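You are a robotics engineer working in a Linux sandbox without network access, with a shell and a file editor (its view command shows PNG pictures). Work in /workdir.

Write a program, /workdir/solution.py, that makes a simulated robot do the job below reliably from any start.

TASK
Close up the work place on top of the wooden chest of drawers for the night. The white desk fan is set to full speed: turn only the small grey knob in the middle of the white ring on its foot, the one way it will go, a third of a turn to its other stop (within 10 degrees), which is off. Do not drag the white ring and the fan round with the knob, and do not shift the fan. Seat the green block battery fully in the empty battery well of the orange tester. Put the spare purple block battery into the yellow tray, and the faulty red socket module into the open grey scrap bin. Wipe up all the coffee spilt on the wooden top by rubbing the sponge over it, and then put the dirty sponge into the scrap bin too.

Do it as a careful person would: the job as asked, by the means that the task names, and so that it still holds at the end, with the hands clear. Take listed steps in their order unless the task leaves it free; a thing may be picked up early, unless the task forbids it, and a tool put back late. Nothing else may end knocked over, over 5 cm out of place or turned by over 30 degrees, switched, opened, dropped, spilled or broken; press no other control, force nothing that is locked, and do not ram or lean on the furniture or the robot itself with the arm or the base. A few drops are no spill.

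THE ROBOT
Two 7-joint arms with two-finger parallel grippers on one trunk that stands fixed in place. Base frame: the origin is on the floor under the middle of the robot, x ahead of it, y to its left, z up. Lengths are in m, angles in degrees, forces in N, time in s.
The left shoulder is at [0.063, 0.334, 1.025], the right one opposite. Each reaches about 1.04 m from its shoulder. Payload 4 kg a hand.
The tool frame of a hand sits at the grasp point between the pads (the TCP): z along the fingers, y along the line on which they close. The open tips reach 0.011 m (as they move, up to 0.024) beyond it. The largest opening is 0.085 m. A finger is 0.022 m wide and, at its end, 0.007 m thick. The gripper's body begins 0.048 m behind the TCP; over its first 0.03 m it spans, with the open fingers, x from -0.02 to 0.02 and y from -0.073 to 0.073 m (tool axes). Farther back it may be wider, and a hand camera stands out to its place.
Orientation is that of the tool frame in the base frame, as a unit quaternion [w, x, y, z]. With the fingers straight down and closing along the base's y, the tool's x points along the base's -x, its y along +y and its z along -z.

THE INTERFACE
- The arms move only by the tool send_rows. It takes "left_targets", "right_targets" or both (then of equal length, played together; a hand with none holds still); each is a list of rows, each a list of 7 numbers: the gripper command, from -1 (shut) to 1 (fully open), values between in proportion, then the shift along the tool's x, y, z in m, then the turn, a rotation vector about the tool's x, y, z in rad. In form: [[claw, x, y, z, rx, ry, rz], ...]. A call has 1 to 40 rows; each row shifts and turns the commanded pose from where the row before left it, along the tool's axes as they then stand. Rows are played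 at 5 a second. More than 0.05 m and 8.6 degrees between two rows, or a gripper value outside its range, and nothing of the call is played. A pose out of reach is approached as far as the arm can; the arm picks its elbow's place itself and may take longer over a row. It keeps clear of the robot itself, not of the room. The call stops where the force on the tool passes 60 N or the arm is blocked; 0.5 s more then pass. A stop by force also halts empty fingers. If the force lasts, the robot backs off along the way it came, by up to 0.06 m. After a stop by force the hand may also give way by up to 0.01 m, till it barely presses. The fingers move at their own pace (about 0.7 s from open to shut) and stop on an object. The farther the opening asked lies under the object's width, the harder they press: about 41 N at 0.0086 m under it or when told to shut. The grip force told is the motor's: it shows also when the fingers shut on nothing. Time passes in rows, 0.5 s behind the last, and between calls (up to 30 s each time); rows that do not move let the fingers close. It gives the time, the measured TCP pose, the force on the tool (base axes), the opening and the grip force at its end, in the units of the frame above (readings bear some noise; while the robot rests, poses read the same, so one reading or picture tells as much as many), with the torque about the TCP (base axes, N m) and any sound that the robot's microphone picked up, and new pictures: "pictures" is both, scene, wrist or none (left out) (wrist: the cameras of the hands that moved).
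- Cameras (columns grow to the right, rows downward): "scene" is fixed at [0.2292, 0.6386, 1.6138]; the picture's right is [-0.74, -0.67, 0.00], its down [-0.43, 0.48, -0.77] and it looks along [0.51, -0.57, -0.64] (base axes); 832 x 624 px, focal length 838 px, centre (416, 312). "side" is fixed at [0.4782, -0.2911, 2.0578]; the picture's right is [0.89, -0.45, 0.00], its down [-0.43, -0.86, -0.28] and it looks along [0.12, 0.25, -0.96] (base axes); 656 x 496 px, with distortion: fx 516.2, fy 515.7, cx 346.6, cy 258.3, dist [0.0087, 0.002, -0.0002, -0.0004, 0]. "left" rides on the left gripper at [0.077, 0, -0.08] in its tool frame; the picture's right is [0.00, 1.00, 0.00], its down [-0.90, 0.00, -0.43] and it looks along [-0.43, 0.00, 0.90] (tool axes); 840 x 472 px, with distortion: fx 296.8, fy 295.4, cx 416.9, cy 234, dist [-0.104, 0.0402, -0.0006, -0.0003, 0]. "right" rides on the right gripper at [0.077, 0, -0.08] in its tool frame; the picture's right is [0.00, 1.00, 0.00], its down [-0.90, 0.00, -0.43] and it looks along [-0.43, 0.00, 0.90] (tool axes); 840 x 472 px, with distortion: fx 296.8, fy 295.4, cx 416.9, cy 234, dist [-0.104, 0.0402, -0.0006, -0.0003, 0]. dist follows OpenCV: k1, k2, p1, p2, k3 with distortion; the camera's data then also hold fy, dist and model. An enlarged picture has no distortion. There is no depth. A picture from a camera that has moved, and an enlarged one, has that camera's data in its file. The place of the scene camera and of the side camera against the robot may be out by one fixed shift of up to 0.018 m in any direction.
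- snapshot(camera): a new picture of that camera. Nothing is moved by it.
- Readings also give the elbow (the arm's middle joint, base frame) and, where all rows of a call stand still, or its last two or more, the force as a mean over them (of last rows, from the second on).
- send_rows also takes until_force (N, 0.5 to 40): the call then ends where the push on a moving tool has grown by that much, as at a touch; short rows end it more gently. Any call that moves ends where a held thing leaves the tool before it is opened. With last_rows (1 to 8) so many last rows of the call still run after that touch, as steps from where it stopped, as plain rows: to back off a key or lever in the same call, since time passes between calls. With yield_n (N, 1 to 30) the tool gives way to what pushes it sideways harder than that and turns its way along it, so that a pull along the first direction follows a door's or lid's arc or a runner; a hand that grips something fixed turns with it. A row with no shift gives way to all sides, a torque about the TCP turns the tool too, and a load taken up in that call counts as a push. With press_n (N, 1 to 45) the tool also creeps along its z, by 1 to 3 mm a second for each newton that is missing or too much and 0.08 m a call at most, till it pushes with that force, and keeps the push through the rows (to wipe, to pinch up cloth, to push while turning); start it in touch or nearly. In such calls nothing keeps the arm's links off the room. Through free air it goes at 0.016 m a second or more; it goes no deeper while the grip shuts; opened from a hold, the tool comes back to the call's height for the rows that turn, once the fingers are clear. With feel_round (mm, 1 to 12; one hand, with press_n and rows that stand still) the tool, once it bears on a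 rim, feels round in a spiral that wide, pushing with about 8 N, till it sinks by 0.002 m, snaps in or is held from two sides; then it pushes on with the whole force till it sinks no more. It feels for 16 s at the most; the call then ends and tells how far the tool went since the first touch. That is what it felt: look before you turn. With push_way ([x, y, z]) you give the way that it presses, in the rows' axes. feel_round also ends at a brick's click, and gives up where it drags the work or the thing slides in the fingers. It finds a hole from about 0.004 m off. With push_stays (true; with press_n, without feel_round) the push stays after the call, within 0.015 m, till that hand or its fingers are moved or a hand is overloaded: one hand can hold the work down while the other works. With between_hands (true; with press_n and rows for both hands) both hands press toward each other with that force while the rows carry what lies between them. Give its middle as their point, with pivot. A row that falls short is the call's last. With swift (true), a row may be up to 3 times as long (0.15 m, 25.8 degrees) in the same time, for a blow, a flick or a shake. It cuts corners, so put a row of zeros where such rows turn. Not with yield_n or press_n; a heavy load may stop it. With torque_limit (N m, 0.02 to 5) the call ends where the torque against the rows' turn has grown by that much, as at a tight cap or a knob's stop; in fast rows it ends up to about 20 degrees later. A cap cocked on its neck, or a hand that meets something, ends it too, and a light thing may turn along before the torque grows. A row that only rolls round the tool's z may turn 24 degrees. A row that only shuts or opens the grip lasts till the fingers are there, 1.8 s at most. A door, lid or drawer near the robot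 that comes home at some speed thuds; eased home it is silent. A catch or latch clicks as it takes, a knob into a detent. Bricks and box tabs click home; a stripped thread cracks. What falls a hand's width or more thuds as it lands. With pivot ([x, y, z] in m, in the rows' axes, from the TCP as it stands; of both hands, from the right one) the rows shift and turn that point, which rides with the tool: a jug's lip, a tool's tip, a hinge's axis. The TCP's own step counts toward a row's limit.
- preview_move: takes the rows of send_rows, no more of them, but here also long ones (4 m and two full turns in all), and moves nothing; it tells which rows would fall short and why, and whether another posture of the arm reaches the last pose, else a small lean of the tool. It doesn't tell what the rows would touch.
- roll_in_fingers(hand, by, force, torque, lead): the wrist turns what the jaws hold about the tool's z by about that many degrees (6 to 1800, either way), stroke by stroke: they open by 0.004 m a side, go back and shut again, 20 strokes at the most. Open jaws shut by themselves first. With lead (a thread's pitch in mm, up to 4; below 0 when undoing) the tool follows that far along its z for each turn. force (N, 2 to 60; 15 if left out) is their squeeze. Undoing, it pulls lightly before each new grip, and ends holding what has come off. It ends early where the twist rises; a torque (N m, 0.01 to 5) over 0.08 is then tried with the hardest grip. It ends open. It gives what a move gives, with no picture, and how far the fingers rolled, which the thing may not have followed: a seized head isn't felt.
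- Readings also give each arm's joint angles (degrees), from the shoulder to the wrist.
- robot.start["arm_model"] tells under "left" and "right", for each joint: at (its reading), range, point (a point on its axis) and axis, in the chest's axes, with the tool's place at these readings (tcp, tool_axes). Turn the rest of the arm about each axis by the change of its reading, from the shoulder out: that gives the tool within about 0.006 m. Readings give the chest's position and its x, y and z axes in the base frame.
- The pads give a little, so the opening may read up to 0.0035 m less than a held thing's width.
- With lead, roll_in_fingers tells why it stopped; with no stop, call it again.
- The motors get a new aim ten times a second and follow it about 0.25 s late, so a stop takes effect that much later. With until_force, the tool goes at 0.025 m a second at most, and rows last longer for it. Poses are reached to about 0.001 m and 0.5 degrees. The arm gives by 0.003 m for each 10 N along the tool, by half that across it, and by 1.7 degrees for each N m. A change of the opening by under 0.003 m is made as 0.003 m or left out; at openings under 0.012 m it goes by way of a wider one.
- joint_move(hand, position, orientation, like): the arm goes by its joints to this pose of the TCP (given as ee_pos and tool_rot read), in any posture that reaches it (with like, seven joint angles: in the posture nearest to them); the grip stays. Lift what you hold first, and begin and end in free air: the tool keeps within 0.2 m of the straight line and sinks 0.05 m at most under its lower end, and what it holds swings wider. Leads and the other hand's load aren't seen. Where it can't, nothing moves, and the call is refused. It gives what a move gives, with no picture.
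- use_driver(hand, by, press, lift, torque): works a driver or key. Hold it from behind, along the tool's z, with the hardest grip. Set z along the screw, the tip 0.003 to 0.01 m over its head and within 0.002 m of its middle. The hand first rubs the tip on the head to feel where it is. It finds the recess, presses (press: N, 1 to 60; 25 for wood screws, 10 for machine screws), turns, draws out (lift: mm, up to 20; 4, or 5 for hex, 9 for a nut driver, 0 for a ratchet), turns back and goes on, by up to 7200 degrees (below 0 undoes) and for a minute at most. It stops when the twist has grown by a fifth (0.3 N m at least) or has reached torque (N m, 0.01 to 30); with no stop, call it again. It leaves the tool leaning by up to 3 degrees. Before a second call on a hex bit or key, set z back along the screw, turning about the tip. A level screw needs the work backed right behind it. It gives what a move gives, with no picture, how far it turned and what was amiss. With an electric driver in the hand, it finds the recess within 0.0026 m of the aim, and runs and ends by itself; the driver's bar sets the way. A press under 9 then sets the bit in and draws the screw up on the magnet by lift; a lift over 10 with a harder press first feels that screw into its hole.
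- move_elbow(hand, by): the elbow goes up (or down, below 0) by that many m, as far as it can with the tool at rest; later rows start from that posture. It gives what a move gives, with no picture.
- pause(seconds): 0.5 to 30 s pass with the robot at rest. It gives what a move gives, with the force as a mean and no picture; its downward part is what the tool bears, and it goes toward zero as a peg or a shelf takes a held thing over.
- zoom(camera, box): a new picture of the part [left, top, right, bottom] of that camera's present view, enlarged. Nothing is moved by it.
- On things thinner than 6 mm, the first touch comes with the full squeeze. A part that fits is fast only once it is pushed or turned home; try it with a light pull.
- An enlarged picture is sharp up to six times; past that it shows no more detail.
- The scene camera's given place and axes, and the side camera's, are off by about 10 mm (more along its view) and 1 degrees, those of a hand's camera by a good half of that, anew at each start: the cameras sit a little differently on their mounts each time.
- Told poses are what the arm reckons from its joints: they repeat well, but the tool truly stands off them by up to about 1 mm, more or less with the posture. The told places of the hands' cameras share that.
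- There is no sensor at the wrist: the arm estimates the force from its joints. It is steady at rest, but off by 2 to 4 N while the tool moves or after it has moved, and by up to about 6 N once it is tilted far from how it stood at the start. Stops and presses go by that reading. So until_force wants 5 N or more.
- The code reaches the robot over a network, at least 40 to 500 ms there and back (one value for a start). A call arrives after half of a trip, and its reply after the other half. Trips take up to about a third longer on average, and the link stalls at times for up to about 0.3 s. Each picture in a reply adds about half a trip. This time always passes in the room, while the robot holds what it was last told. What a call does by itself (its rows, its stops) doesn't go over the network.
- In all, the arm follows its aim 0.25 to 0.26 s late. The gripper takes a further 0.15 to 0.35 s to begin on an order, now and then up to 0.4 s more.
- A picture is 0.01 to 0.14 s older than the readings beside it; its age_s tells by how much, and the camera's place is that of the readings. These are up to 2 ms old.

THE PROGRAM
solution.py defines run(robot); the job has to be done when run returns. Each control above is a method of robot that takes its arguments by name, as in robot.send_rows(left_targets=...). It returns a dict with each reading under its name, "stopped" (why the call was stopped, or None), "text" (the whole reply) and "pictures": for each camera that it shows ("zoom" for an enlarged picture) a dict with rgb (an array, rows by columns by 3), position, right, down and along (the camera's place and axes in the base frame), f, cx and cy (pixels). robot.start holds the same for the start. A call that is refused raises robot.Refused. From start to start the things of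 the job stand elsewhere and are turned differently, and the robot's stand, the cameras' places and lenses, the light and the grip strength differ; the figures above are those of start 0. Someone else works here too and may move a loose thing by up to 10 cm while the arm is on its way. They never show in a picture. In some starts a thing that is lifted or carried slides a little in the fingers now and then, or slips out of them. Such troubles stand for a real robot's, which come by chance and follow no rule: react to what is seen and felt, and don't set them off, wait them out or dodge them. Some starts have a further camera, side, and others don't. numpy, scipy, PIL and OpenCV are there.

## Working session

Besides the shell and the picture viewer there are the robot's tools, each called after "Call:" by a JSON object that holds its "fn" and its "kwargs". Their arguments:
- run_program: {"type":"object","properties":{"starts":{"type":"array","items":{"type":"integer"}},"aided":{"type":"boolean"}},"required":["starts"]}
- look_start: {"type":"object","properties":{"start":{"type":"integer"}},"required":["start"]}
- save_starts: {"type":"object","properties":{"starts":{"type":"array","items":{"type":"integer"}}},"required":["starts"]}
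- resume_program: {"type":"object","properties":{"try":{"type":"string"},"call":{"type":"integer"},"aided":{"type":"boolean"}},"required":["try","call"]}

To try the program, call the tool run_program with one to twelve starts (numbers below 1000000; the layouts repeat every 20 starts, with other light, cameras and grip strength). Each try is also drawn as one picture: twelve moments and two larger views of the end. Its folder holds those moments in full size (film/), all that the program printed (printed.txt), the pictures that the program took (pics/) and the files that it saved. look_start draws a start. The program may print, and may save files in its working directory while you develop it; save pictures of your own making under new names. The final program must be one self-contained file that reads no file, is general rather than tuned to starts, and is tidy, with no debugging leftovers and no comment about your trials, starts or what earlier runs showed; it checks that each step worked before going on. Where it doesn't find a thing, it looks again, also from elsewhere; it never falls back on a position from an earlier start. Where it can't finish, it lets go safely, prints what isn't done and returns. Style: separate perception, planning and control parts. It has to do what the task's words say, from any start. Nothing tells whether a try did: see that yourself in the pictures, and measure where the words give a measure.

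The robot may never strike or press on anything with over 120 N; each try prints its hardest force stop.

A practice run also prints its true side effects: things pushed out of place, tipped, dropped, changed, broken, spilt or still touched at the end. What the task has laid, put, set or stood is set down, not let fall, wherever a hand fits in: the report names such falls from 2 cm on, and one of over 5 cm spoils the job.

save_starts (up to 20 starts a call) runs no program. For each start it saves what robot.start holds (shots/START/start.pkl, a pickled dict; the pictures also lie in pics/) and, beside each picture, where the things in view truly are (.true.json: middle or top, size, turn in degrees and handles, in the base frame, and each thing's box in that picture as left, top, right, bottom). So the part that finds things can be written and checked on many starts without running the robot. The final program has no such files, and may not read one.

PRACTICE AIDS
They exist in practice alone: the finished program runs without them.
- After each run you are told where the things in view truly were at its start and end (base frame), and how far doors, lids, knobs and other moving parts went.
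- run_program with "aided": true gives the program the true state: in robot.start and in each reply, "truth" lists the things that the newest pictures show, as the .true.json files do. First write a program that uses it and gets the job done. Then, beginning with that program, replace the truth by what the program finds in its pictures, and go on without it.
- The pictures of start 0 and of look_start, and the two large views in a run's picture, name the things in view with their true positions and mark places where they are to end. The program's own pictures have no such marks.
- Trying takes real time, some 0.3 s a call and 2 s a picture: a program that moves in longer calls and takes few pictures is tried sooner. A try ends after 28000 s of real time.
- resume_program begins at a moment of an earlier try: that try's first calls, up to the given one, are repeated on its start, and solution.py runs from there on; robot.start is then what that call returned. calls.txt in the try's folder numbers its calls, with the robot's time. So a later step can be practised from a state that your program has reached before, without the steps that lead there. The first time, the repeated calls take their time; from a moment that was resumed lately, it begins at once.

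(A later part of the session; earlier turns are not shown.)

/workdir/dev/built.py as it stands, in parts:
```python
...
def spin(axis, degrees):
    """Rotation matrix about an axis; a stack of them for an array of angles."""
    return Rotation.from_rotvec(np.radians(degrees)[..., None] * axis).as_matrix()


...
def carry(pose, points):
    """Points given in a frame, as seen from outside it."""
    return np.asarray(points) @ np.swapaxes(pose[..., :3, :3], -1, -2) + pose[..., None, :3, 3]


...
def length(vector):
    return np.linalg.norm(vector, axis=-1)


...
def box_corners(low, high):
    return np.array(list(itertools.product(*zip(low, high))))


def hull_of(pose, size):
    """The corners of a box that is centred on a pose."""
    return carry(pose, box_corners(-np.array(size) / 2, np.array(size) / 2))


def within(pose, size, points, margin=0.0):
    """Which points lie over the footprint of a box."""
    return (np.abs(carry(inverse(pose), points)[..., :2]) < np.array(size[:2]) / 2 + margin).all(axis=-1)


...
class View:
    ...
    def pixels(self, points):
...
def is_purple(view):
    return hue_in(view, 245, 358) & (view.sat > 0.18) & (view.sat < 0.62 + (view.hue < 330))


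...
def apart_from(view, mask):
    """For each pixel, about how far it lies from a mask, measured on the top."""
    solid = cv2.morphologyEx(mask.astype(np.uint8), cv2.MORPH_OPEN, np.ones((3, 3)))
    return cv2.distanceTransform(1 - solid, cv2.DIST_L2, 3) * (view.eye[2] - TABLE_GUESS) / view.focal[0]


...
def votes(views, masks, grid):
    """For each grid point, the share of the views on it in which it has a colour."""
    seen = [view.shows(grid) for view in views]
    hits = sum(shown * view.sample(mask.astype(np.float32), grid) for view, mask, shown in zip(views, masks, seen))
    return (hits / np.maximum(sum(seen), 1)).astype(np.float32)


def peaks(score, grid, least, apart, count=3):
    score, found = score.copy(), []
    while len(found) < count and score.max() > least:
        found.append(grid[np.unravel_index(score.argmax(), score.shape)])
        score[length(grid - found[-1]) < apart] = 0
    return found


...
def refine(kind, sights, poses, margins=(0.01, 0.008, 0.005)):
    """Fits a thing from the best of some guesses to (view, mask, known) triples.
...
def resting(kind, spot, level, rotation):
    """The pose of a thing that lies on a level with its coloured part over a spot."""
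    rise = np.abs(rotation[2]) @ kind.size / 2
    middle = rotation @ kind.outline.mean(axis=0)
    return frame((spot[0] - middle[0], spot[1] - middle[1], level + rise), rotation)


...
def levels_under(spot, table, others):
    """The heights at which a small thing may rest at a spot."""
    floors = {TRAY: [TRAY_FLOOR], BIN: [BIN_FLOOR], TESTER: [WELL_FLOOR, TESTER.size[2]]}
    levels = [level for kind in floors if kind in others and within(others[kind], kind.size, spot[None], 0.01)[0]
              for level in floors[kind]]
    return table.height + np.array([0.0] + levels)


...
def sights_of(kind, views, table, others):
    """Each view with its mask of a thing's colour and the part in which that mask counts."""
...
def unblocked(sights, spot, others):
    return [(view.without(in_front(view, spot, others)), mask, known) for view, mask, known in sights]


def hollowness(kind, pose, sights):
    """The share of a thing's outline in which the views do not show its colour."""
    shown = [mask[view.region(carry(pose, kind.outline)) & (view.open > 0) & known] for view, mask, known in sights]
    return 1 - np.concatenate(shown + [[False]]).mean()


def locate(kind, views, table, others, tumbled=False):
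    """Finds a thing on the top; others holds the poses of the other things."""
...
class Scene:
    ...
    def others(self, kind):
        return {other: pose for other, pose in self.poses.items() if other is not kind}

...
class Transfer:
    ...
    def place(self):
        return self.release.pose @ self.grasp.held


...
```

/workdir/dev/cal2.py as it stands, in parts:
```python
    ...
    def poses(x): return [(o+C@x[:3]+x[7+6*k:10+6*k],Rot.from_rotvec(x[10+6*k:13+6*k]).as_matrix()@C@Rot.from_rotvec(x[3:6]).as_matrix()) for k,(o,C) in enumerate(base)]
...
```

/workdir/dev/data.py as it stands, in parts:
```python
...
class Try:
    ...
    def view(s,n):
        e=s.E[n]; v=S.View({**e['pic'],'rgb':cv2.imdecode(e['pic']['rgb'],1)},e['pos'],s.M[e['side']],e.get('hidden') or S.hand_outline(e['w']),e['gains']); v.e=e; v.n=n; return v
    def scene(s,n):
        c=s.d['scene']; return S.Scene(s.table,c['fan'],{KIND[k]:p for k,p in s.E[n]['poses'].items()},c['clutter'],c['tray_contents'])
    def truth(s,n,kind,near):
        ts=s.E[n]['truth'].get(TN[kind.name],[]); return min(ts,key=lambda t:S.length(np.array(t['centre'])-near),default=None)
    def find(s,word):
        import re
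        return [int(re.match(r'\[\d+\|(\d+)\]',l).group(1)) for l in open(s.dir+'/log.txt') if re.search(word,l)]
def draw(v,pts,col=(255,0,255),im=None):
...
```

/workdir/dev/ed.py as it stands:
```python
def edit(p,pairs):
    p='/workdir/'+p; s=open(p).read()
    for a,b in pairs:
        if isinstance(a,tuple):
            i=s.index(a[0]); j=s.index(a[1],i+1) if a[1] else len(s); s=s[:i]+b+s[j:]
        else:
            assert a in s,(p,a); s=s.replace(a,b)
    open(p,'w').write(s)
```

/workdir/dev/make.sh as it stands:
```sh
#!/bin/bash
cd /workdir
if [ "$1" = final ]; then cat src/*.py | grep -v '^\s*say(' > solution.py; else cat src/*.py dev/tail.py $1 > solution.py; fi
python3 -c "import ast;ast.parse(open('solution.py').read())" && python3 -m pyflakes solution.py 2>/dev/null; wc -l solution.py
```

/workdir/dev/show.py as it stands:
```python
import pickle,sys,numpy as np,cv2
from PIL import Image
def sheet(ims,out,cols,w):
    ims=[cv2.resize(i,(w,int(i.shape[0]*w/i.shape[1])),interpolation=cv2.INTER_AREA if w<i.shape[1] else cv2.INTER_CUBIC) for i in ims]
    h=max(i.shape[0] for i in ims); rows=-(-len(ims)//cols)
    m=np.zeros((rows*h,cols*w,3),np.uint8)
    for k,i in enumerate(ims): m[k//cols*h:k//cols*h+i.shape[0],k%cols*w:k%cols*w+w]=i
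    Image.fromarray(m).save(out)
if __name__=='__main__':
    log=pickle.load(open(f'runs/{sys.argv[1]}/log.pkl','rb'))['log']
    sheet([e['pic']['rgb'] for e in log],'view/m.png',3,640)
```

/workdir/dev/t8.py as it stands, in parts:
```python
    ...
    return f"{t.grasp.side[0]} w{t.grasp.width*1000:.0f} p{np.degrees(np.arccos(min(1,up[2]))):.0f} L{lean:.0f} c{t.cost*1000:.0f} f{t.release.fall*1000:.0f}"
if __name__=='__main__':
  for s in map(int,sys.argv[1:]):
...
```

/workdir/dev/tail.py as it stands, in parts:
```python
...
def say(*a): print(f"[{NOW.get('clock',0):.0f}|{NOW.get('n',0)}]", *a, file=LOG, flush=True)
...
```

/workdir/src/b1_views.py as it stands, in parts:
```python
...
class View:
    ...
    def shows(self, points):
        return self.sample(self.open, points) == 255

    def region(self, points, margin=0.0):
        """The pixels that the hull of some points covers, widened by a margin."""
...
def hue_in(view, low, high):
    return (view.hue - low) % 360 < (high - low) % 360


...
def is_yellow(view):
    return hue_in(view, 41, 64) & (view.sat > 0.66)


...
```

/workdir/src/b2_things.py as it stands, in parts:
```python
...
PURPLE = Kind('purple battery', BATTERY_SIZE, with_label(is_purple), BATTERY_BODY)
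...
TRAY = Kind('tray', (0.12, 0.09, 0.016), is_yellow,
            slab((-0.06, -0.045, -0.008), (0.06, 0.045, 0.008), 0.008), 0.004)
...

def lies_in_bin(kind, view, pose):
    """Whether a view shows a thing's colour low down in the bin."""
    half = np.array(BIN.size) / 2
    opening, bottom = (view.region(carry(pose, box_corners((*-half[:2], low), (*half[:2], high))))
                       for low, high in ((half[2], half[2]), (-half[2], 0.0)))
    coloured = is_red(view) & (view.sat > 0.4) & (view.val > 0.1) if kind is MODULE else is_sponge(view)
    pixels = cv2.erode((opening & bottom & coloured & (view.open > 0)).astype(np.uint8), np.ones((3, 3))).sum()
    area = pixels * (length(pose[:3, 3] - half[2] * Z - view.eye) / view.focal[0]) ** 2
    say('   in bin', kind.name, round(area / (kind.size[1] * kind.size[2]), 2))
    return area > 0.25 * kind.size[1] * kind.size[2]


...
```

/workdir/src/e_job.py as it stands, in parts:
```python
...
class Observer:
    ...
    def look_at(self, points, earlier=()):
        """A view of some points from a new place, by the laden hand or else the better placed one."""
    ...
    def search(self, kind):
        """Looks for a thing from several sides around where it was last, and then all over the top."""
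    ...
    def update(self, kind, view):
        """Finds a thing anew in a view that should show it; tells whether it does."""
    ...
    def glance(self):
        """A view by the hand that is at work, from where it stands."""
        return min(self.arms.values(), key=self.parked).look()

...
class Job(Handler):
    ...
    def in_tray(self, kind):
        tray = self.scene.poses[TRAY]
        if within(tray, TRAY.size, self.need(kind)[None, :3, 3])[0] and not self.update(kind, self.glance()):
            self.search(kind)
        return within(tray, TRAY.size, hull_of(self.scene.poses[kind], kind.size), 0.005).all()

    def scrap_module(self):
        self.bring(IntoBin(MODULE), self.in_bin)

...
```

```bash
cd /workdir/dev; cat > t60.py <<'EOF'
from data import *
import itertools
T=Try(sys.argv[1]); ns=[int(n) for n in sys.argv[2].split(',')]
V=[T.view(n) for n in ns]; sc=T.scene(ns[0]); kind=S.PURPLE
ims=[]
for v in V:
    m=kind.colour(v); p=S.is_purple(v)
    c=v.pixels(sc.poses[S.TRAY][None,:3,3])[0].astype(int); x0,y0=max(c[0]-70,0),max(c[1]-70,0)
    im=v.rgb.copy(); im2=im.copy(); im2[m]=(0,255,255); im2[p]=(255,0,0)
    ims+= [cv2.resize(i[y0:y0+140,x0:x0+140],(420,420),interpolation=cv2.INTER_NEAREST) for i in (im,im2)]
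sheet(ims,'/workdir/view/m.png',4,420)
for k in range(1,len(V)+1):
    views=V[:k]; others=sc.others(kind); table=sc.table
    sights = S.sights_of(kind, views, table, others)
    grid = table.grid(kind.size[2] / 2 + kind.outline[:, 2].mean(), 0.003)
    span = np.sqrt(kind.size[0] * kind.size[1])
    score = S.votes([sight[0] for sight in sights], [sight[1] for sight in sights], grid)
    spots = S.peaks(cv2.GaussianBlur(score, (0, 0), span / 4 / 0.003), grid, 0.25, span)
    print(k,'spots',[s.round(3) for s in spots])
    for spot in spots:
        clear=S.unblocked(sights,spot,others)
        for fi,face in enumerate([S.spin(S.X,0.),S.spin(S.X,90.),S.spin(S.Y,90.)]):
            for level in S.levels_under(spot,table,others):
                guesses=[S.resting(kind,spot,level,S.spin(S.Z,yaw)@face) for yaw in (0,45,90,135)]
                pose,misfit=S.refine(kind,clear,guesses)
                print('  ',fi,round(level,4),pose[:3,3].round(3),round(misfit*1000,2),round(S.hollowness(kind,pose,clear),2))
EOF
python3 t60.py 047_start122 122,126,129,133; grep -n "^def in_front" -A12 ../src/b*.py;  grep -n "^def levels_under" -A14 ../src/b*.py; grep -n "^def is_purple" -A4 ../src/b*.py
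```

```text
1 spots [array([ 0.891, -0.069,  0.849])]
   0 0.8401 [ 0.887 -0.069  0.849] 4.12 0.45
   0 0.8431 [ 0.885 -0.066  0.852] 4.25 0.47
   1 0.8401 [ 0.886 -0.066  0.853] 2.79 0.34
   1 0.8431 [ 0.884 -0.065  0.856] 2.96 0.37
   2 0.8401 [ 0.882 -0.067  0.864] 5.32 0.43
   2 0.8431 [ 0.881 -0.067  0.867] 5.34 0.44
2 spots [array([ 0.891, -0.069,  0.849])]
   0 0.8401 [ 0.89  -0.07   0.849] 4.21 0.45
   0 0.8431 [ 0.889 -0.069  0.852] 4.31 0.46
   1 0.8401 [ 0.887 -0.068  0.853] 3.28 0.37
   1 0.8431 [ 0.885 -0.068  0.856] 3.46 0.38
   2 0.8401 [ 0.883 -0.066  0.864] 6.27 0.45
   2 0.8431 [ 0.882 -0.065  0.867] 6.31 0.46
3 spots [array([ 0.891, -0.066,  0.849])]
   0 0.8401 [ 0.888 -0.068  0.849] 5.47 0.49
   0 0.8431 [ 0.887 -0.068  0.852] 4.8 0.49
   1 0.8401 [ 0.886 -0.067  0.853] 3.32 0.4
   1 0.8431 [ 0.885 -0.067  0.856] 3.45 0.41
   2 0.8401 [ 0.884 -0.067  0.864] 5.97 0.46
   2 0.8431 [ 0.877 -0.069  0.867] 6.13 0.48
4 spots [array([ 0.891, -0.066,  0.849])]
   0 0.8401 [ 0.89  -0.069  0.849] 4.82 0.45
   0 0.8431 [ 0.888 -0.068  0.852] 4.55 0.46
   1 0.8401 [ 0.886 -0.067  0.853] 3.29 0.38
   1 0.8431 [ 0.885 -0.067  0.856] 3.42 0.39
   2 0.8401 [ 0.881 -0.066  0.864] 6.22 0.45
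   2 0.8431 [ 0.879 -0.068  0.867] 6.12 0.46
../src/b2_things.py:330:def in_front(view, spot, others):
../src/b2_things.py-331-    """The hulls of those things that may hide a spot from a view."""
../src/b2_things.py-332-    hulls = [hull_of(pose, kind.size) for kind, pose in others.items() if not within(pose, kind.size, spot[None])[0]]
../src/b2_things.py-333-    away = (spot - view.eye)[:2]
../src/b2_things.py-334-    return [hull for hull in hulls if ((hull - spot)[:, :2] @ away).min() < 0]
../src/b2_things.py-335-
../src/b2_things.py-336-
../src/b2_things.py-337-def sights_of(kind, views, table, others):
../src/b2_things.py-338-    """Each view with its mask of a thing's colour and the part in which that mask counts."""
../src/b2_things.py-339-    alike = {GREEN: SPONGE, OVERTURNED[SPONGE]: TRAY}.get(kind)
../src/b2_things.py-340-    if alike in others:
../src/b2_things.py-341-        views = [view.without([hull_of(others[alike], alike.size)]) for view in views]
../src/b2_things.py-342-    known = [table.seen_in(view) | (kind is BIN) for view in views]
../src/b2_things.py:322:def levels_under(spot, table, others):
../src/b2_things.py-323-    """The heights at which a small thing may rest at a spot."""
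../src/b2_things.py-324-    floors = {TRAY: [TRAY_FLOOR], BIN: [BIN_FLOOR], TESTER: [WELL_FLOOR, TESTER.size[2]]}
../src/b2_things.py-325-    levels = [level for kind in floors if kind in others and within(others[kind], kind.size, spot[None], 0.01)[0]
../src/b2_things.py-326-              for level in floors[kind]]
../src/b2_things.py-327-    return table.height + np.array([0.0] + levels)
../src/b2_things.py-328-
../src/b2_things.py-329-
../src/b2_things.py-330-def in_front(view, spot, others):
../src/b2_things.py-331-    """The hulls of those things that may hide a spot from a view."""
../src/b2_things.py-332-    hulls = [hull_of(pose, kind.size) for kind, pose in others.items() if not within(pose, kind.size, spot[None])[0]]
../src/b2_things.py-333-    away = (spot - view.eye)[:2]
../src/b2_things.py-334-    return [hull for hull in hulls if ((hull - spot)[:, :2] @ away).min() < 0]
../src/b2_things.py-335-
../src/b2_things.py-336-
../src/b1_views.py:275:def is_purple(view):
../src/b1_views.py-276-    return hue_in(view, 245, 358) & (view.sat > 0.18) & (view.sat < 0.62 + (view.hue < 330))
../src/b1_views.py-277-
../src/b1_views.py-278-
../src/b1_views.py-279-def is_black(view):
```

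View /workdir/view/m.png

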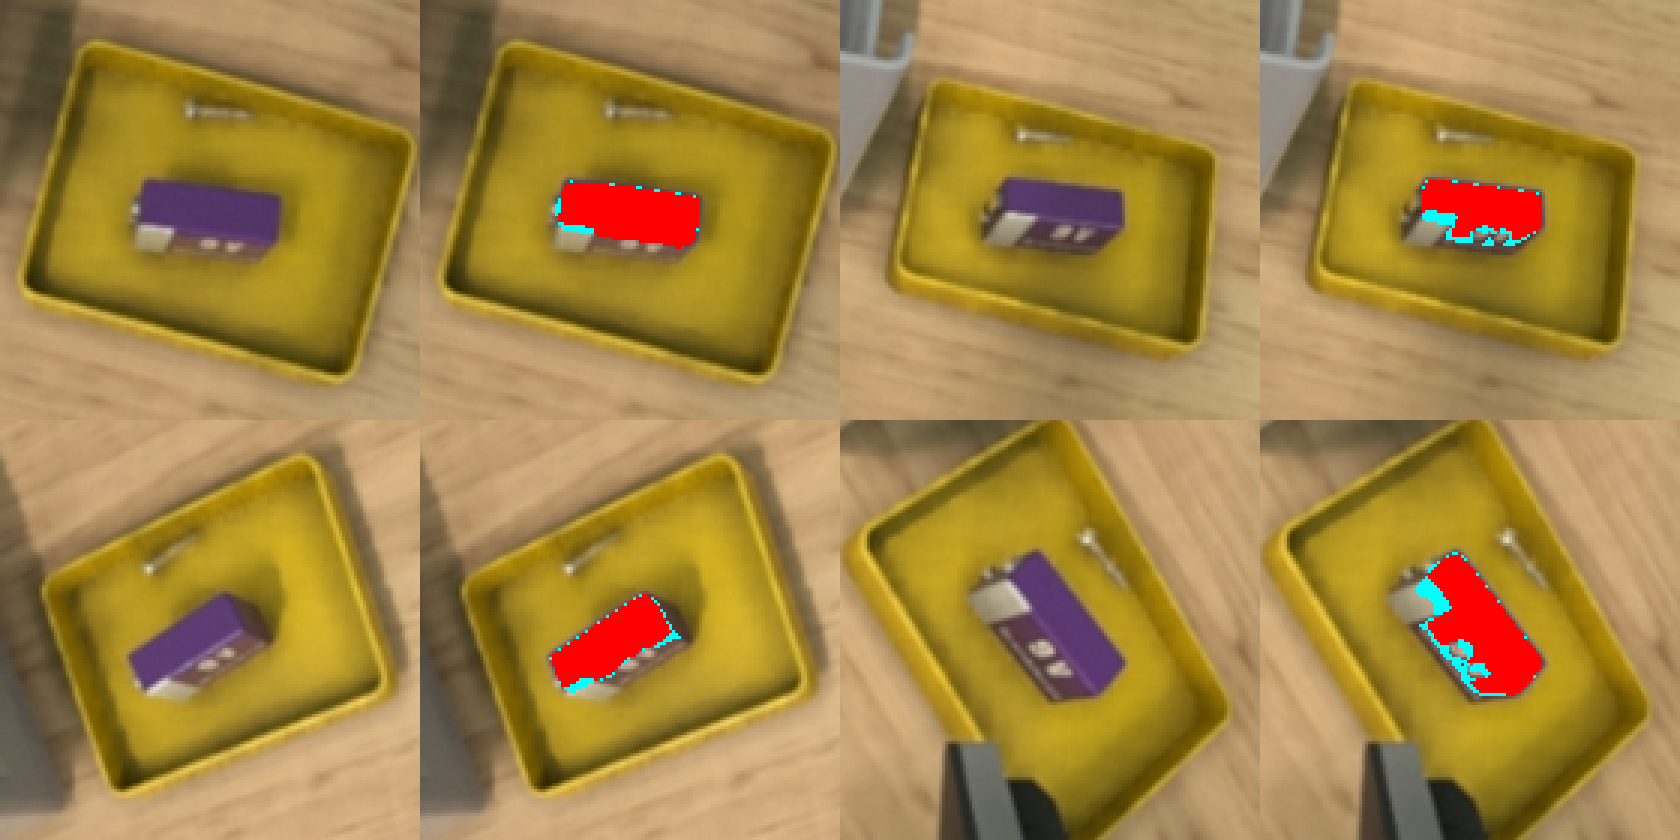

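```bash
cd /workdir; grep -n "^def is_yellow" -A3 src/b1_views.py; grep -n "import" src/a_geometry.py; grep -n "fill_holes" src/*.py; cd dev; cat > t61.py <<'EOF'
from data import *
from scipy.ndimage import binary_fill_holes
import re
def with_label2(colour):
    def mask(view):
        apart = S.apart_from(view, colour(view))
        shaded = (view.val < 0.22) | (view.val < 0.45) & ~S.hue_in(view, 12, 60)
        yellow=S.is_yellow(view)
        pale=(view.sat < 0.22) | binary_fill_holes(yellow) & ~yellow
        return colour(view) | (apart < 0.013) & pale | (apart < 0.024) & shaded
    return mask
P2=S.replace(S.PURPLE,colour=with_label2(S.is_purple))
def fit(kind,V,sc,pose):
    sights=S.unblocked(S.sights_of(kind,V,sc.table,sc.others(S.PURPLE)),pose[:3,3],sc.others(S.PURPLE))
    f,m=S.refine(kind,sights,[pose],(0.008,0.005)); return f,m
if __name__=='__main__':
  for tag,ns in (('047_start122',(122,126,129,133)),('046_start122',(120,124,128,131))):
    T=Try(tag); V=[T.view(n) for n in ns]; sc=T.scene(ns[0])
    for k in range(1,5):
        for kind in (S.PURPLE,P2):
            p=S.locate(kind,V[:k],sc.table,sc.others(S.PURPLE),True)
            print(tag,k,kind is P2,None if p is None else (p[:3,3].round(3),round(fit(kind,V[:k],sc,p)[1]*1000,2)))
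  for d in sorted(glob.glob('/workdir/runs/04[012]_start*')):
    T=Try(d.split('/')[-1]); txt=open(d+'/log.txt').read()
    part=txt[txt.index('===== put the purple'):txt.index('===== put the red')]
    n=int(re.findall(r'\[\d+\|(\d+)\]\s+relocate purple',part)[-1]); v=T.view(n); sc=T.scene(n); pose=sc.poses.get(S.PURPLE)
    if pose is None: continue
    t=T.truth(n,S.PURPLE,pose[:3,3])
    print(d[-12:],[(round(m*1000,2),((f[:2,3]-np.array(t['centre'][:2]))*1000).round(1)) for f,m in (fit(k,[v],sc,pose) for k in (S.PURPLE,P2))] if t else [round(fit(k,[v],sc,pose)[1]*1000,2) for k in (S.PURPLE,P2)])
EOF
python3 t61.py
```

```text
250:def is_yellow(view):
251-    return hue_in(view, 41, 64) & (view.sat > 0.66)
252-
253-
6:import copy
7:import itertools
8:import re
9:from contextlib import suppress
10:from dataclasses import dataclass, field, replace
12:import cv2
13:import numpy as np
14:from scipy.ndimage import gaussian_filter, gaussian_filter1d, minimum_filter1d
15:from scipy.optimize import least_squares
16:from scipy.spatial.transform import Rotation
047_start122 1 False None
047_start122 1 True (array([ 0.886, -0.068,  0.853]), np.float64(0.48))
047_start122 2 False None
047_start122 2 True (array([ 0.886, -0.066,  0.853]), np.float64(0.55))
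047_start122 3 False None
047_start122 3 True (array([ 0.885, -0.067,  0.856]), np.float64(0.54))
047_start122 4 False None
047_start122 4 True (array([ 0.884, -0.067,  0.856]), np.float64(0.59))
046_start122 1 False (array([ 0.864, -0.04 ,  0.849]), np.float64(0.95))
046_start122 1 True None
046_start122 2 False (array([ 0.865, -0.039,  0.852]), np.float64(2.66))
046_start122 2 True None
046_start122 3 False (array([ 0.866, -0.039,  0.849]), np.float64(2.67))
046_start122 3 True None
046_start122 4 False None
046_start122 4 True None
040_start260 [np.float64(0.59), np.float64(0.41)]
040_start261 [np.float64(0.7), np.float64(0.45)]
040_start262 [inf, inf]
040_start263 [np.float64(1.28), np.float64(1.41)]
040_start264 [np.float64(2.82), np.float64(2.82)]
040_start265 [np.float64(1.42), np.float64(1.08)]
040_start266 [np.float64(0.92), np.float64(1.12)]
040_start267 [np.float64(1.42), np.float64(1.42)]
040_start268 [np.float64(2.4), np.float64(2.4)]
040_start269 [np.float64(1.67), np.float64(0.93)]
041_start270 [inf, np.float64(5.02)]
041_start271 [np.float64(1.03), np.float64(0.91)]
041_start272 [np.float64(1.13), np.float64(1.13)]
041_start273 [np.float64(0.9), np.float64(0.9)]
041_start274 [np.float64(2.71), np.float64(2.43)]
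041_start275 [np.float64(0.8), np.float64(0.86)]
041_start276 [inf, inf]
041_start277 [inf, inf]
041_start278 [np.float64(1.02), np.float64(1.15)]
041_start279 [np.float64(0.83), np.float64(0.29)]
042_start280 [np.float64(1.54), np.float64(1.54)]
042_start281 [np.float64(0.74), np.float64(1.01)]
042_start283 [np.float64(0.93), np.float64(0.93)]
042_start286 [np.float64(4.72), np.float64(4.72)]
042_start289 [np.float64(1.81), np.float64(1.19)]
042_start292 [inf, inf]
042_start295 [np.float64(0.86), np.float64(1.05)]
042_start296 [np.float64(1.81), np.float64(1.81)]
042_start298 [np.float64(1.27), np.float64(1.13)]
042_start299 [np.float64(0.86), np.float64(0.35)]
```

```bash
cd /workdir/dev; grep -n "def region" -A12 ../src/b1_views.py; grep -n "def shows" -A6 ../src/b1_views.py; cat > _e1.py <<'EOF'
from ed import edit
edit('src/b2_things.py',[('''    pixels = cv2.erode((opening & bottom & coloured & (view.open > 0)).astype(np.uint8), np.ones((3, 3))).sum()
    area = pixels * (length(pose[:3, 3] - half[2] * Z - view.eye) / view.focal[0]) ** 2
''','''    area = area_of(view, opening & bottom & coloured, pose[:3, 3] - half[2] * Z)
'''),
('''def lies_in_bin(kind, view, pose):
''','''def area_of(view, mask, place):
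    """The area that the open and solid part of a mask covers at the distance of a place."""
    pixels = cv2.erode((mask & (view.open > 0)).astype(np.uint8), np.ones((3, 3))).sum()
    return pixels * (length(place - view.eye) / view.focal[0]) ** 2


def lies_in_tray(view, pose):
    """Whether a view shows the purple battery's colour within the tray's rim, and hardly any around it."""
    half = np.array(TRAY.size) / 2
    rim, near = (carry(pose, box_corners((half + margin * (X + Y)) * (-1, -1, 1), half + margin * (X + Y)))
                 for margin in (0.003, 0.04))
    inside, in_all = (area_of(view, is_purple(view) & view.region(corners), pose[:3, 3]) for corners in (rim, near))
    say('   in tray', round(inside * 1e6), round(in_all * 1e6))
    return view.shows(rim).all() and inside > max(0.7 * PURPLE.size[1] * PURPLE.size[2], 0.95 * in_all)


def lies_in_bin(kind, view, pose):
''')])
edit('src/e_job.py',[(('''        tray = self.scene.poses[TRAY]
        if within(tray''','''    def scrap_module'''),'''        poses, tray = self.scene.poses, self.scene.poses[TRAY]
        laid_in = kind in poses and within(tray, TRAY.size, poses[kind][None, :3, 3])[0]
        if kind not in poses or laid_in and not self.update(kind, self.glance()):
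            view = self.look_at(hull_of(tray, TRAY.size))
            if view is not None and lies_in_tray(view, tray):
                return True
            self.search(kind)
        return within(tray, TRAY.size, hull_of(poses[kind], kind.size), 0.005).all()

''')])
EOF
python3 _e1.py; rm _e1.py; cat > t62.py <<'EOF'
from data import *
import re,collections
res=collections.Counter(); last=[]
S.say=lambda *a:last.append(a[1:])
for d in sorted(glob.glob('/workdir/runs/04[67]_start*')):
    T=Try(d.split('/')[-1]); row=[]
    for n,e in T.E.items():
        if not e['poses'] or 'tray' not in e['poses'] or e['load'] or e['pic']['f']>400: continue
        tray=e['poses']['tray']; ts=(e['truth'] or {}).get('block battery',[]); tt=(e['truth'] or {}).get('parts tray',[])
        if not tt or S.length(np.array(tt[0]['centre'][:2])-tray[:2,3])>0.01: continue
        v=T.view(n)
        if S.length(v.eye-tray[:3,3])>0.4 or S.length(v.eye-tray[:3,3])<0.2: continue
        true=any(S.within(tray,S.TRAY.size,np.array([t['centre']]))[0] for t in ts)
        got=bool(S.lies_in_tray(v,tray)); vis=v.shows(S.hull_of(tray,S.TRAY.size)).all()
        res[(true,got,bool(vis))]+=1
        if true!=got and (vis or got): row.append((n,true,last[-1]))
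    print(d[-12:],row[:8])
print(res)
EOF
python3 t62.py
```

```text
83:    def region(self, points, margin=0.0):
84-        """The pixels that the hull of some points covers, widened by a margin."""
85-        mask = np.zeros(self.open.shape, np.uint8)
86-        depths = carry(inverse(self.camera), points)[:, 2]
87-        if (depths > 0.02).sum() > 2:
88-            hull = cv2.convexHull(self.flat(points[depths > 0.02]).astype(np.float32))[:, 0]
89-            rim = np.linspace(hull, np.roll(hull, 1, axis=0), 5).reshape(-1, 1, 2)
90-            rim = (rim + margin / max(depths.mean(), 0.05) * circle(1.0, 0.0, 12)[:, :2]).reshape(-1, 2)
91-            outline = self.pixels(carry(self.camera, np.column_stack([rim, np.ones(len(rim))])))
92-            cv2.fillConvexPoly(mask, cv2.convexHull(np.clip(outline, -9000, 9000).astype(np.int32)), 1)
93-        return mask > 0
94-
95-    def without(self, hulls, margin=0.003):
80:    def shows(self, points):
81-        return self.sample(self.open, points) == 255
82-
83-    def region(self, points, margin=0.0):
84-        """The pixels that the hull of some points covers, widened by a margin."""
85-        mask = np.zeros(self.open.shape, np.uint8)
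86-        depths = carry(inverse(self.camera), points)[:, 2]
046_start122 []
046_start124 []
046_start125 [(196, True, (149, 149))]
046_start126 []
046_start128 []
046_start129 []
046_start131 []
046_start132 [(235, True, (1825, 1825))]
047_start122 []
047_start133 []
047_start135 []
047_start136 [(127, True, (286, 286))]
047_start137 []
047_start138 []
047_start139 []
047_start140 []
Counter({(True, False, False): 202, (False, False, False): 163, (True, True, True): 55, (False, False, True): 40, (True, False, True): 3})
```

```bash
cd /workdir/dev; cat > _e1.py <<'EOF'
from ed import edit
edit('src/b2_things.py',[(('''    half = np.array(TRAY.size) / 2
    rim, near''','''    say('   in tray\''''),'''    rim = hull_of(pose, TRAY.size)[1::2]
    inside, in_all = (area_of(view, is_purple(view) & view.region(rim, margin), pose[:3, 3])
                      for margin in (0.003, 0.04))
''')])
EOF
python3 _e1.py; rm _e1.py; python3 t62.py | tail -1; grep -n "^def sponge_rides_along" -A14 ../src/b2_things.py; grep -n "^def lies_in_tray" -A22 ../src/b2_things.py; cd ..; dev/make.sh dev/x_drop.py
```

```text
Counter({(True, False, False): 202, (False, False, False): 163, (True, True, True): 56, (False, False, True): 40, (True, False, True): 2})
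417:def sponge_rides_along(before, after, resting):
418-    """Whether the sponge has come up with the hand: it looks too large, or keeps its place in two views."""
419-    by_fingers = before.region(carry(before.tool, box_corners((-0.06, -0.045, 0.015), (0.06, 0.045, 0.05))))
420-    pixels = (is_sponge(after) & by_fingers & (after.open > 0)).sum()
421-    area = pixels * (length(resting - after.eye) / after.focal[0]) ** 2
422-    points = resting + level_grid(0.0, 0.002, ((-0.16, 0.16), (-0.16, 0.16)))
423-    shown = before.shows(points) & after.shows(points) & (before.sample(by_fingers.astype(np.uint8), points) > 0)
424-    first, second = (gaussian_filter(np.log((view.colour[..., 1] + 10) / (view.colour[..., 2] + 10)), 2.0)
425-                     for view in (before, after))
426-    riding, staying = (np.square(before.sample(first, points) - view.sample(second, points))[shown].sum()
427-                       for view in (before, after))
428-    say('   rides', shown.sum(), round(riding, 2), round(staying, 2), round(area / 0.0054, 2))
429-    return area > 2.2 * SPONGE.size[0] * SPONGE.size[1] or staying > 2 * riding + 1e-4 * shown.sum()
430-
431-
397:def lies_in_tray(view, pose):
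398-    """Whether a view shows the purple battery's colour within the tray's rim, and hardly any around it."""
399-    rim = hull_of(pose, TRAY.size)[1::2]
400-    inside, in_all = (area_of(view, is_purple(view) & view.region(rim, margin), pose[:3, 3])
401-                      for margin in (0.003, 0.04))
402-    say('   in tray', round(inside * 1e6), round(in_all * 1e6))
403-    return view.shows(rim).all() and inside > max(0.7 * PURPLE.size[1] * PURPLE.size[2], 0.95 * in_all)
404-
405-
406-def lies_in_bin(kind, view, pose):
407-    """Whether a view shows a thing's colour low down in the bin."""
408-    half = np.array(BIN.size) / 2
409-    opening, bottom = (view.region(carry(pose, box_corners((*-half[:2], low), (*half[:2], high))))
410-                       for low, high in ((half[2], half[2]), (-half[2], 0.0)))
411-    coloured = is_red(view) & (view.sat > 0.4) & (view.val > 0.1) if kind is MODULE else is_sponge(view)
412-    area = area_of(view, opening & bottom & coloured, pose[:3, 3] - half[2] * Z)
413-    say('   in bin', kind.name, round(area / (kind.size[1] * kind.size[2]), 2))
414-    return area > 0.25 * kind.size[1] * kind.size[2]
415-
416-
417-def sponge_rides_along(before, after, resting):
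418-    """Whether the sponge has come up with the hand: it looks too large, or keeps its place in two views."""
419-    by_fingers = before.region(carry(before.tool, box_corners((-0.06, -0.045, 0.015), (0.06, 0.045, 0.05))))
2710 solution.py
```

Call:
{"fn": "run_program", "kwargs": {"starts": [122,141,143,147], "aided": true}}

```text
start 122: the program ran to its end; ended at 530 s after 336 calls; force stops 0; side effects: red module was dropped, not set down; socket module was let fall 17 cm into its place; picture: runs/048_start122/film.png
truly, at the start (base frame, m): desk fan speed dial middle [0.747, -0.413, 0.887], turned to 120.0 degrees (shut 0.0, open 120.0); block battery middle [0.617, -0.373, 0.848], turned -159.0 degrees; battery well top [0.731, -0.115, 0.86], turned 180.0 degrees; block battery middle [0.778, -0.237, 0.848], turned -23.0 degrees; parts tray middle [0.89, -0.07, 0.848], turned -90.0 degrees; socket module middle [0.612, 0.055, 0.849], turned -114.0 degrees; scrap bin middle [0.916, 0.137, 0.902], turned 4.0 degrees; sponge middle [0.629, 0.271, 0.856]
truly, at the end (base frame, m): desk fan speed dial middle [0.747, -0.413, 0.887], turned to 120.0 degrees (shut 0.0, open 120.0); block battery middle [0.727, -0.116, 0.868], turned 180.0 degrees; battery well top [0.727, -0.116, 0.86], turned 179.0 degrees; block battery middle [0.899, -0.099, 0.855], turned -170.0 degrees; parts tray middle [0.89, -0.07, 0.848], turned -90.0 degrees; socket module middle [0.862, 0.113, 0.855], turned 86.0 degrees; scrap bin middle [0.916, 0.137, 0.902], turned 4.0 degrees; sponge middle [0.927, 0.17, 0.891]; desk fan vanes middle [0.775, -0.42, 1.105], turned to 2303828.4 degrees (shut 0.0, open 180.0); kitchen scale tare button middle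 [0.634, 0.415, 0.859], slid to -0.0 (shut 0.0, open 0.002); kitchen scale middle [0.72, 0.47, 0.849], turned -90.0 degrees; desk fan middle [0.815, -0.431, 1.039], turned -105.0 degrees; tester switch middle [0.671, -0.074, 0.881], slid to 0.0 (shut 0.0, open 0.016)
truly, parts that move: desk fan speed dial turns from 0 (shut) to 120 (open) degrees: 120 at the start, 120 to 120 on the way, 120 at the end; desk fan vanes turns from 0 (shut) to 180 (open) degrees: 108651 at the start, 108651 to 2.30383e+06 on the way, 2.30383e+06 at the end; tester switch slides from 0 (shut) to 16 (open) mm: 0 at the start, 0 to 0 on the way, 0 at the end; kitchen scale tare button slides from 0 (shut) to 2 (open) mm: -0 at the start, -0 to -0 on the way, -0 at the end; top left drawer unit drawer slides from 0 (shut) to 353 (open) mm: 0 at the start, 0 to 0 on the way, 0 at the end; silver terminal screw turns from 0 (shut) to 720 (open) degrees: 0 at the start, 0 to 0 on the way, 0 at the end; brass terminal screw turns from 0 (shut) to 720 (open) degrees: 0 at the start, 0 to 0 on the way, 0 at the end; top right drawer unit drawer slides from 0 (shut) to 353 (open) mm: 0 at the start, 0 to 0 on the way, 0 at the end

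start 141: the program ran to its end; ended at 390 s after 320 calls; force stops 0; side effects: red module was dropped, not set down; socket module was let fall 17 cm into its place; picture: runs/048_start141/film.png
truly, at the start (base frame, m): desk fan speed dial middle [0.697, -0.463, 0.887], turned to 120.0 degrees (shut 0.0, open 120.0); block battery middle [0.622, -0.218, 0.848], turned -5.0 degrees; battery well top [0.681, -0.165, 0.86], turned 180.0 degrees; block battery middle [0.68, -0.055, 0.848], turned 89.0 degrees; parts tray middle [0.84, -0.12, 0.848], turned -90.0 degrees; socket module middle [0.597, -0.026, 0.849], turned 168.0 degrees; scrap bin middle [0.865, 0.096, 0.902], turned 105.0 degrees; sponge middle [0.599, 0.192, 0.856]; kitchen scale tare button middle [0.584, 0.365, 0.859], slid to -0.0 (shut 0.0, open 0.002)
truly, at the end (base frame, m): desk fan speed dial middle [0.697, -0.463, 0.887], turned to 120.0 degrees (shut 0.0, open 120.0); block battery middle [0.677, -0.165, 0.868], turned 180.0 degrees; battery well top [0.678, -0.166, 0.86], turned 179.0 degrees; block battery middle [0.849, -0.153, 0.855], turned -129.0 degrees; parts tray middle [0.84, -0.121, 0.848], turned -90.0 degrees; socket module middle [0.844, 0.1, 0.853], turned 160.0 degrees; scrap bin middle [0.865, 0.096, 0.902], turned 105.0 degrees; sponge middle [0.896, 0.095, 0.87]; desk fan vanes middle [0.724, -0.471, 1.105], turned to 1715239.7 degrees (shut 0.0, open 180.0); kitchen scale tare button middle [0.584, 0.365, 0.859], slid to -0.0 (shut 0.0, open 0.002); kitchen scale middle [0.67, 0.42, 0.849], turned -90.0 degrees; desk fan middle [0.764, -0.482, 1.039], turned -105.0 degrees; tester switch middle [0.621, -0.124, 0.881], slid to 0.0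 (shut 0.0, open 0.016); continuity tester middle [0.647, -0.14, 0.861], turned 179.0 degrees
truly, parts that move: desk fan speed dial turns from 0 (shut) to 120 (open) degrees: 120 at the start, 120 to 120 on the way, 120 at the end; kitchen scale tare button slides from 0 (shut) to 2 (open) mm: -0 at the start, -0 to -0 on the way, -0 at the end; desk fan vanes turns from 0 (shut) to 180 (open) degrees: 107977 at the start, 107977 to 1.71524e+06 on the way, 1.71524e+06 at the end; tester switch slides from 0 (shut) to 16 (open) mm: 0 at the start, 0 to 0 on the way, 0 at the end; top left drawer unit drawer slides from 0 (shut) to 353 (open) mm: 0 at the start, 0 to 0 on the way, 0 at the end; brass terminal screw turns from 0 (shut) to 720 (open) degrees: 0 at the start, 0 to 0 on the way, 0 at the end; silver terminal screw turns from 0 (shut) to 720 (open) degrees: 0 at the start, 0 to 0 on the way, 0 at the end; top right drawer unit drawer slides from 0 (shut) to 353 (open) mm: 0 at the start, 0 to 0 on the way, 0 at the end

start 143: the program ran to its end; ended at 519 s after 341 calls; force stops 0; side effects: none; picture: runs/048_start143/film.png
truly, at the start (base frame, m): desk fan speed dial middle [0.697, -0.413, 0.887], turned to 120.0 degrees (shut 0.0, open 120.0); block battery middle [0.581, -0.347, 0.848], turned 107.0 degrees; battery well top [0.681, -0.115, 0.86], turned 180.0 degrees; block battery middle [0.735, -0.219, 0.848], turned -91.0 degrees; parts tray middle [0.84, -0.07, 0.848], turned -90.0 degrees; socket module middle [0.795, -0.21, 0.849], turned -90.0 degrees; scrap bin middle [0.917, 0.126, 0.902], turned 179.0 degrees; sponge middle [0.685, 0.247, 0.856]; tester switch middle [0.624, -0.074, 0.881], slid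 to 0.0 (shut 0.0, open 0.016); continuity tester middle [0.65, -0.09, 0.861], turned 180.0 degrees
truly, at the end (base frame, m): desk fan speed dial middle [0.697, -0.413, 0.887], turned to 120.0 degrees (shut 0.0, open 120.0); block battery middle [0.677, -0.115, 0.868], turned -180.0 degrees; battery well top [0.677, -0.116, 0.86], turned 179.0 degrees; block battery middle [0.828, -0.066, 0.85], turned -47.0 degrees; parts tray middle [0.841, -0.07, 0.848], turned -90.0 degrees; socket module middle [0.962, 0.097, 0.853], turned -179.0 degrees; scrap bin middle [0.917, 0.126, 0.902], turned 179.0 degrees; sponge middle [0.936, 0.146, 0.896]; desk fan vanes middle [0.725, -0.42, 1.105], turned to 2251580.4 degrees (shut 0.0, open 180.0); kitchen scale tare button middle [0.584, 0.415, 0.859], slid to -0.0 (shut 0.0, open 0.002); desk fan middle [0.765, -0.431, 1.039], turned -105.0 degrees; kitchen scale middle [0.67, 0.47, 0.849], turned -90.0 degrees; tester switch middle [0.621, -0.074, 0.881], slid to 0.0 (shut 0.0, open 0.016); continuity tester middle [0.647, -0.09, 0.861], turned 179.0 degrees
truly, parts that move: desk fan speed dial turns from 0 (shut) to 120 (open) degrees: 120 at the start, 120 to 120 on the way, 120 at the end; tester switch slides from 0 (shut) to 16 (open) mm: 0 at the start, 0 to 0 on the way, 0 at the end; desk fan vanes turns from 0 (shut) to 180 (open) degrees: 104733 at the start, 104733 to 2.25158e+06 on the way, 2.25158e+06 at the end; kitchen scale tare button slides from 0 (shut) to 2 (open) mm: -0 at the start, -0 to -0 on the way, -0 at the end; top left drawer unit drawer slides from 0 (shut) to 353 (open) mm: 0 at the start, 0 to 0 on the way, 0 at the end; top right drawer unit drawer slides from 0 (shut) to 353 (open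) mm: 0 at the start, 0 to 0 on the way, 0 at the end; brass terminal screw turns from 0 (shut) to 720 (open) degrees: 0 at the start, 0 to 0 on the way, 0 at the end; silver terminal screw turns from 0 (shut) to 720 (open) degrees: 0 at the start, 0 to 0 on the way, 0 at the end

start 147: the program ran to its end; ended at 400 s after 268 calls; force stops 0; side effects: socket module was let fall 3 cm into its place; picture: runs/048_start147/film.png
truly, at the start (base frame, m): desk fan speed dial middle [0.697, -0.413, 0.887], turned to 120.0 degrees (shut 0.0, open 120.0); block battery middle [0.727, -0.006, 0.848], turned 6.0 degrees; battery well top [0.681, -0.115, 0.86], turned 180.0 degrees; block battery middle [0.799, -0.232, 0.848], turned -121.0 degrees; parts tray middle [0.84, -0.07, 0.848], turned -90.0 degrees; socket module middle [0.658, -0.004, 0.849], turned 32.0 degrees; scrap bin middle [0.903, 0.165, 0.902], turned -170.0 degrees; sponge middle [0.629, 0.306, 0.856]
truly, at the end (base frame, m): desk fan speed dial middle [0.697, -0.413, 0.887], turned to 120.0 degrees (shut 0.0, open 120.0); block battery middle [0.679, -0.116, 0.868], turned 180.0 degrees; battery well top [0.679, -0.116, 0.86], turned 180.0 degrees; block battery middle [0.84, -0.066, 0.853], turned -58.0 degrees; parts tray middle [0.84, -0.07, 0.848], turned -90.0 degrees; socket module middle [0.928, 0.123, 0.853], turned 27.0 degrees; scrap bin middle [0.904, 0.164, 0.902], turned -170.0 degrees; sponge middle [0.921, 0.174, 0.867]; desk fan vanes middle [0.724, -0.421, 1.105], turned to 1757029.8 degrees (shut 0.0, open 180.0); kitchen scale tare button middle [0.584, 0.415, 0.859], slid to -0.0 (shut 0.0, open 0.002); desk fan middle [0.765, -0.432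, 1.039], turned -105.0 degrees; kitchen scale middle [0.67, 0.47, 0.849], turned -90.0 degrees; tester switch middle [0.623, -0.074, 0.881], slid to 0.0 (shut 0.0, open 0.016); continuity tester middle [0.649, -0.09, 0.861], turned 180.0 degrees
truly, parts that move: desk fan speed dial turns from 0 (shut) to 120 (open) degrees: 120 at the start, 120 to 120 on the way, 120 at the end; desk fan vanes turns from 0 (shut) to 180 (open) degrees: 109956 at the start, 109956 to 1.75703e+06 on the way, 1.75703e+06 at the end; tester switch slides from 0 (shut) to 16 (open) mm: 0 at the start, 0 to 0 on the way, 0 at the end; kitchen scale tare button slides from 0 (shut) to 2 (open) mm: -0 at the start, -0 to -0 on the way, -0 at the end; top left drawer unit drawer slides from 0 (shut) to 353 (open) mm: 0 at the start, 0 to 0 on the way, 0 at the end; brass terminal screw turns from 0 (shut) to 720 (open) degrees: 0 at the start, 0 to 0 on the way, -0 at the end; silver terminal screw turns from 0 (shut) to 720 (open) degrees: 0 at the start, 0 to 0 on the way, -0 at the end; top right drawer unit drawer slides from 0 (shut) to 353 (open) mm: 0 at the start, 0 to 0 on the way, 0 at the end
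```

```bash
cd /workdir; dev/make.sh final; python3 dev/unused.py; awk 'length>120' solution.py; python3 -c "import solution"; grep -n -E "say\(|versus|true_|describe|delta\(|open\(|pickle|truth" solution.py | head; cp solution.py dev/final_049.py; md5sum solution.py
```

```text
2589 solution.py
unused local leeway release
unused local releases grasps
unused local releases pose
unused local releases side
unused local releases scene
unused local releases pose
unused local releases pose
8de53a5fe8b090700f3d77be54bff30d  solution.py
```

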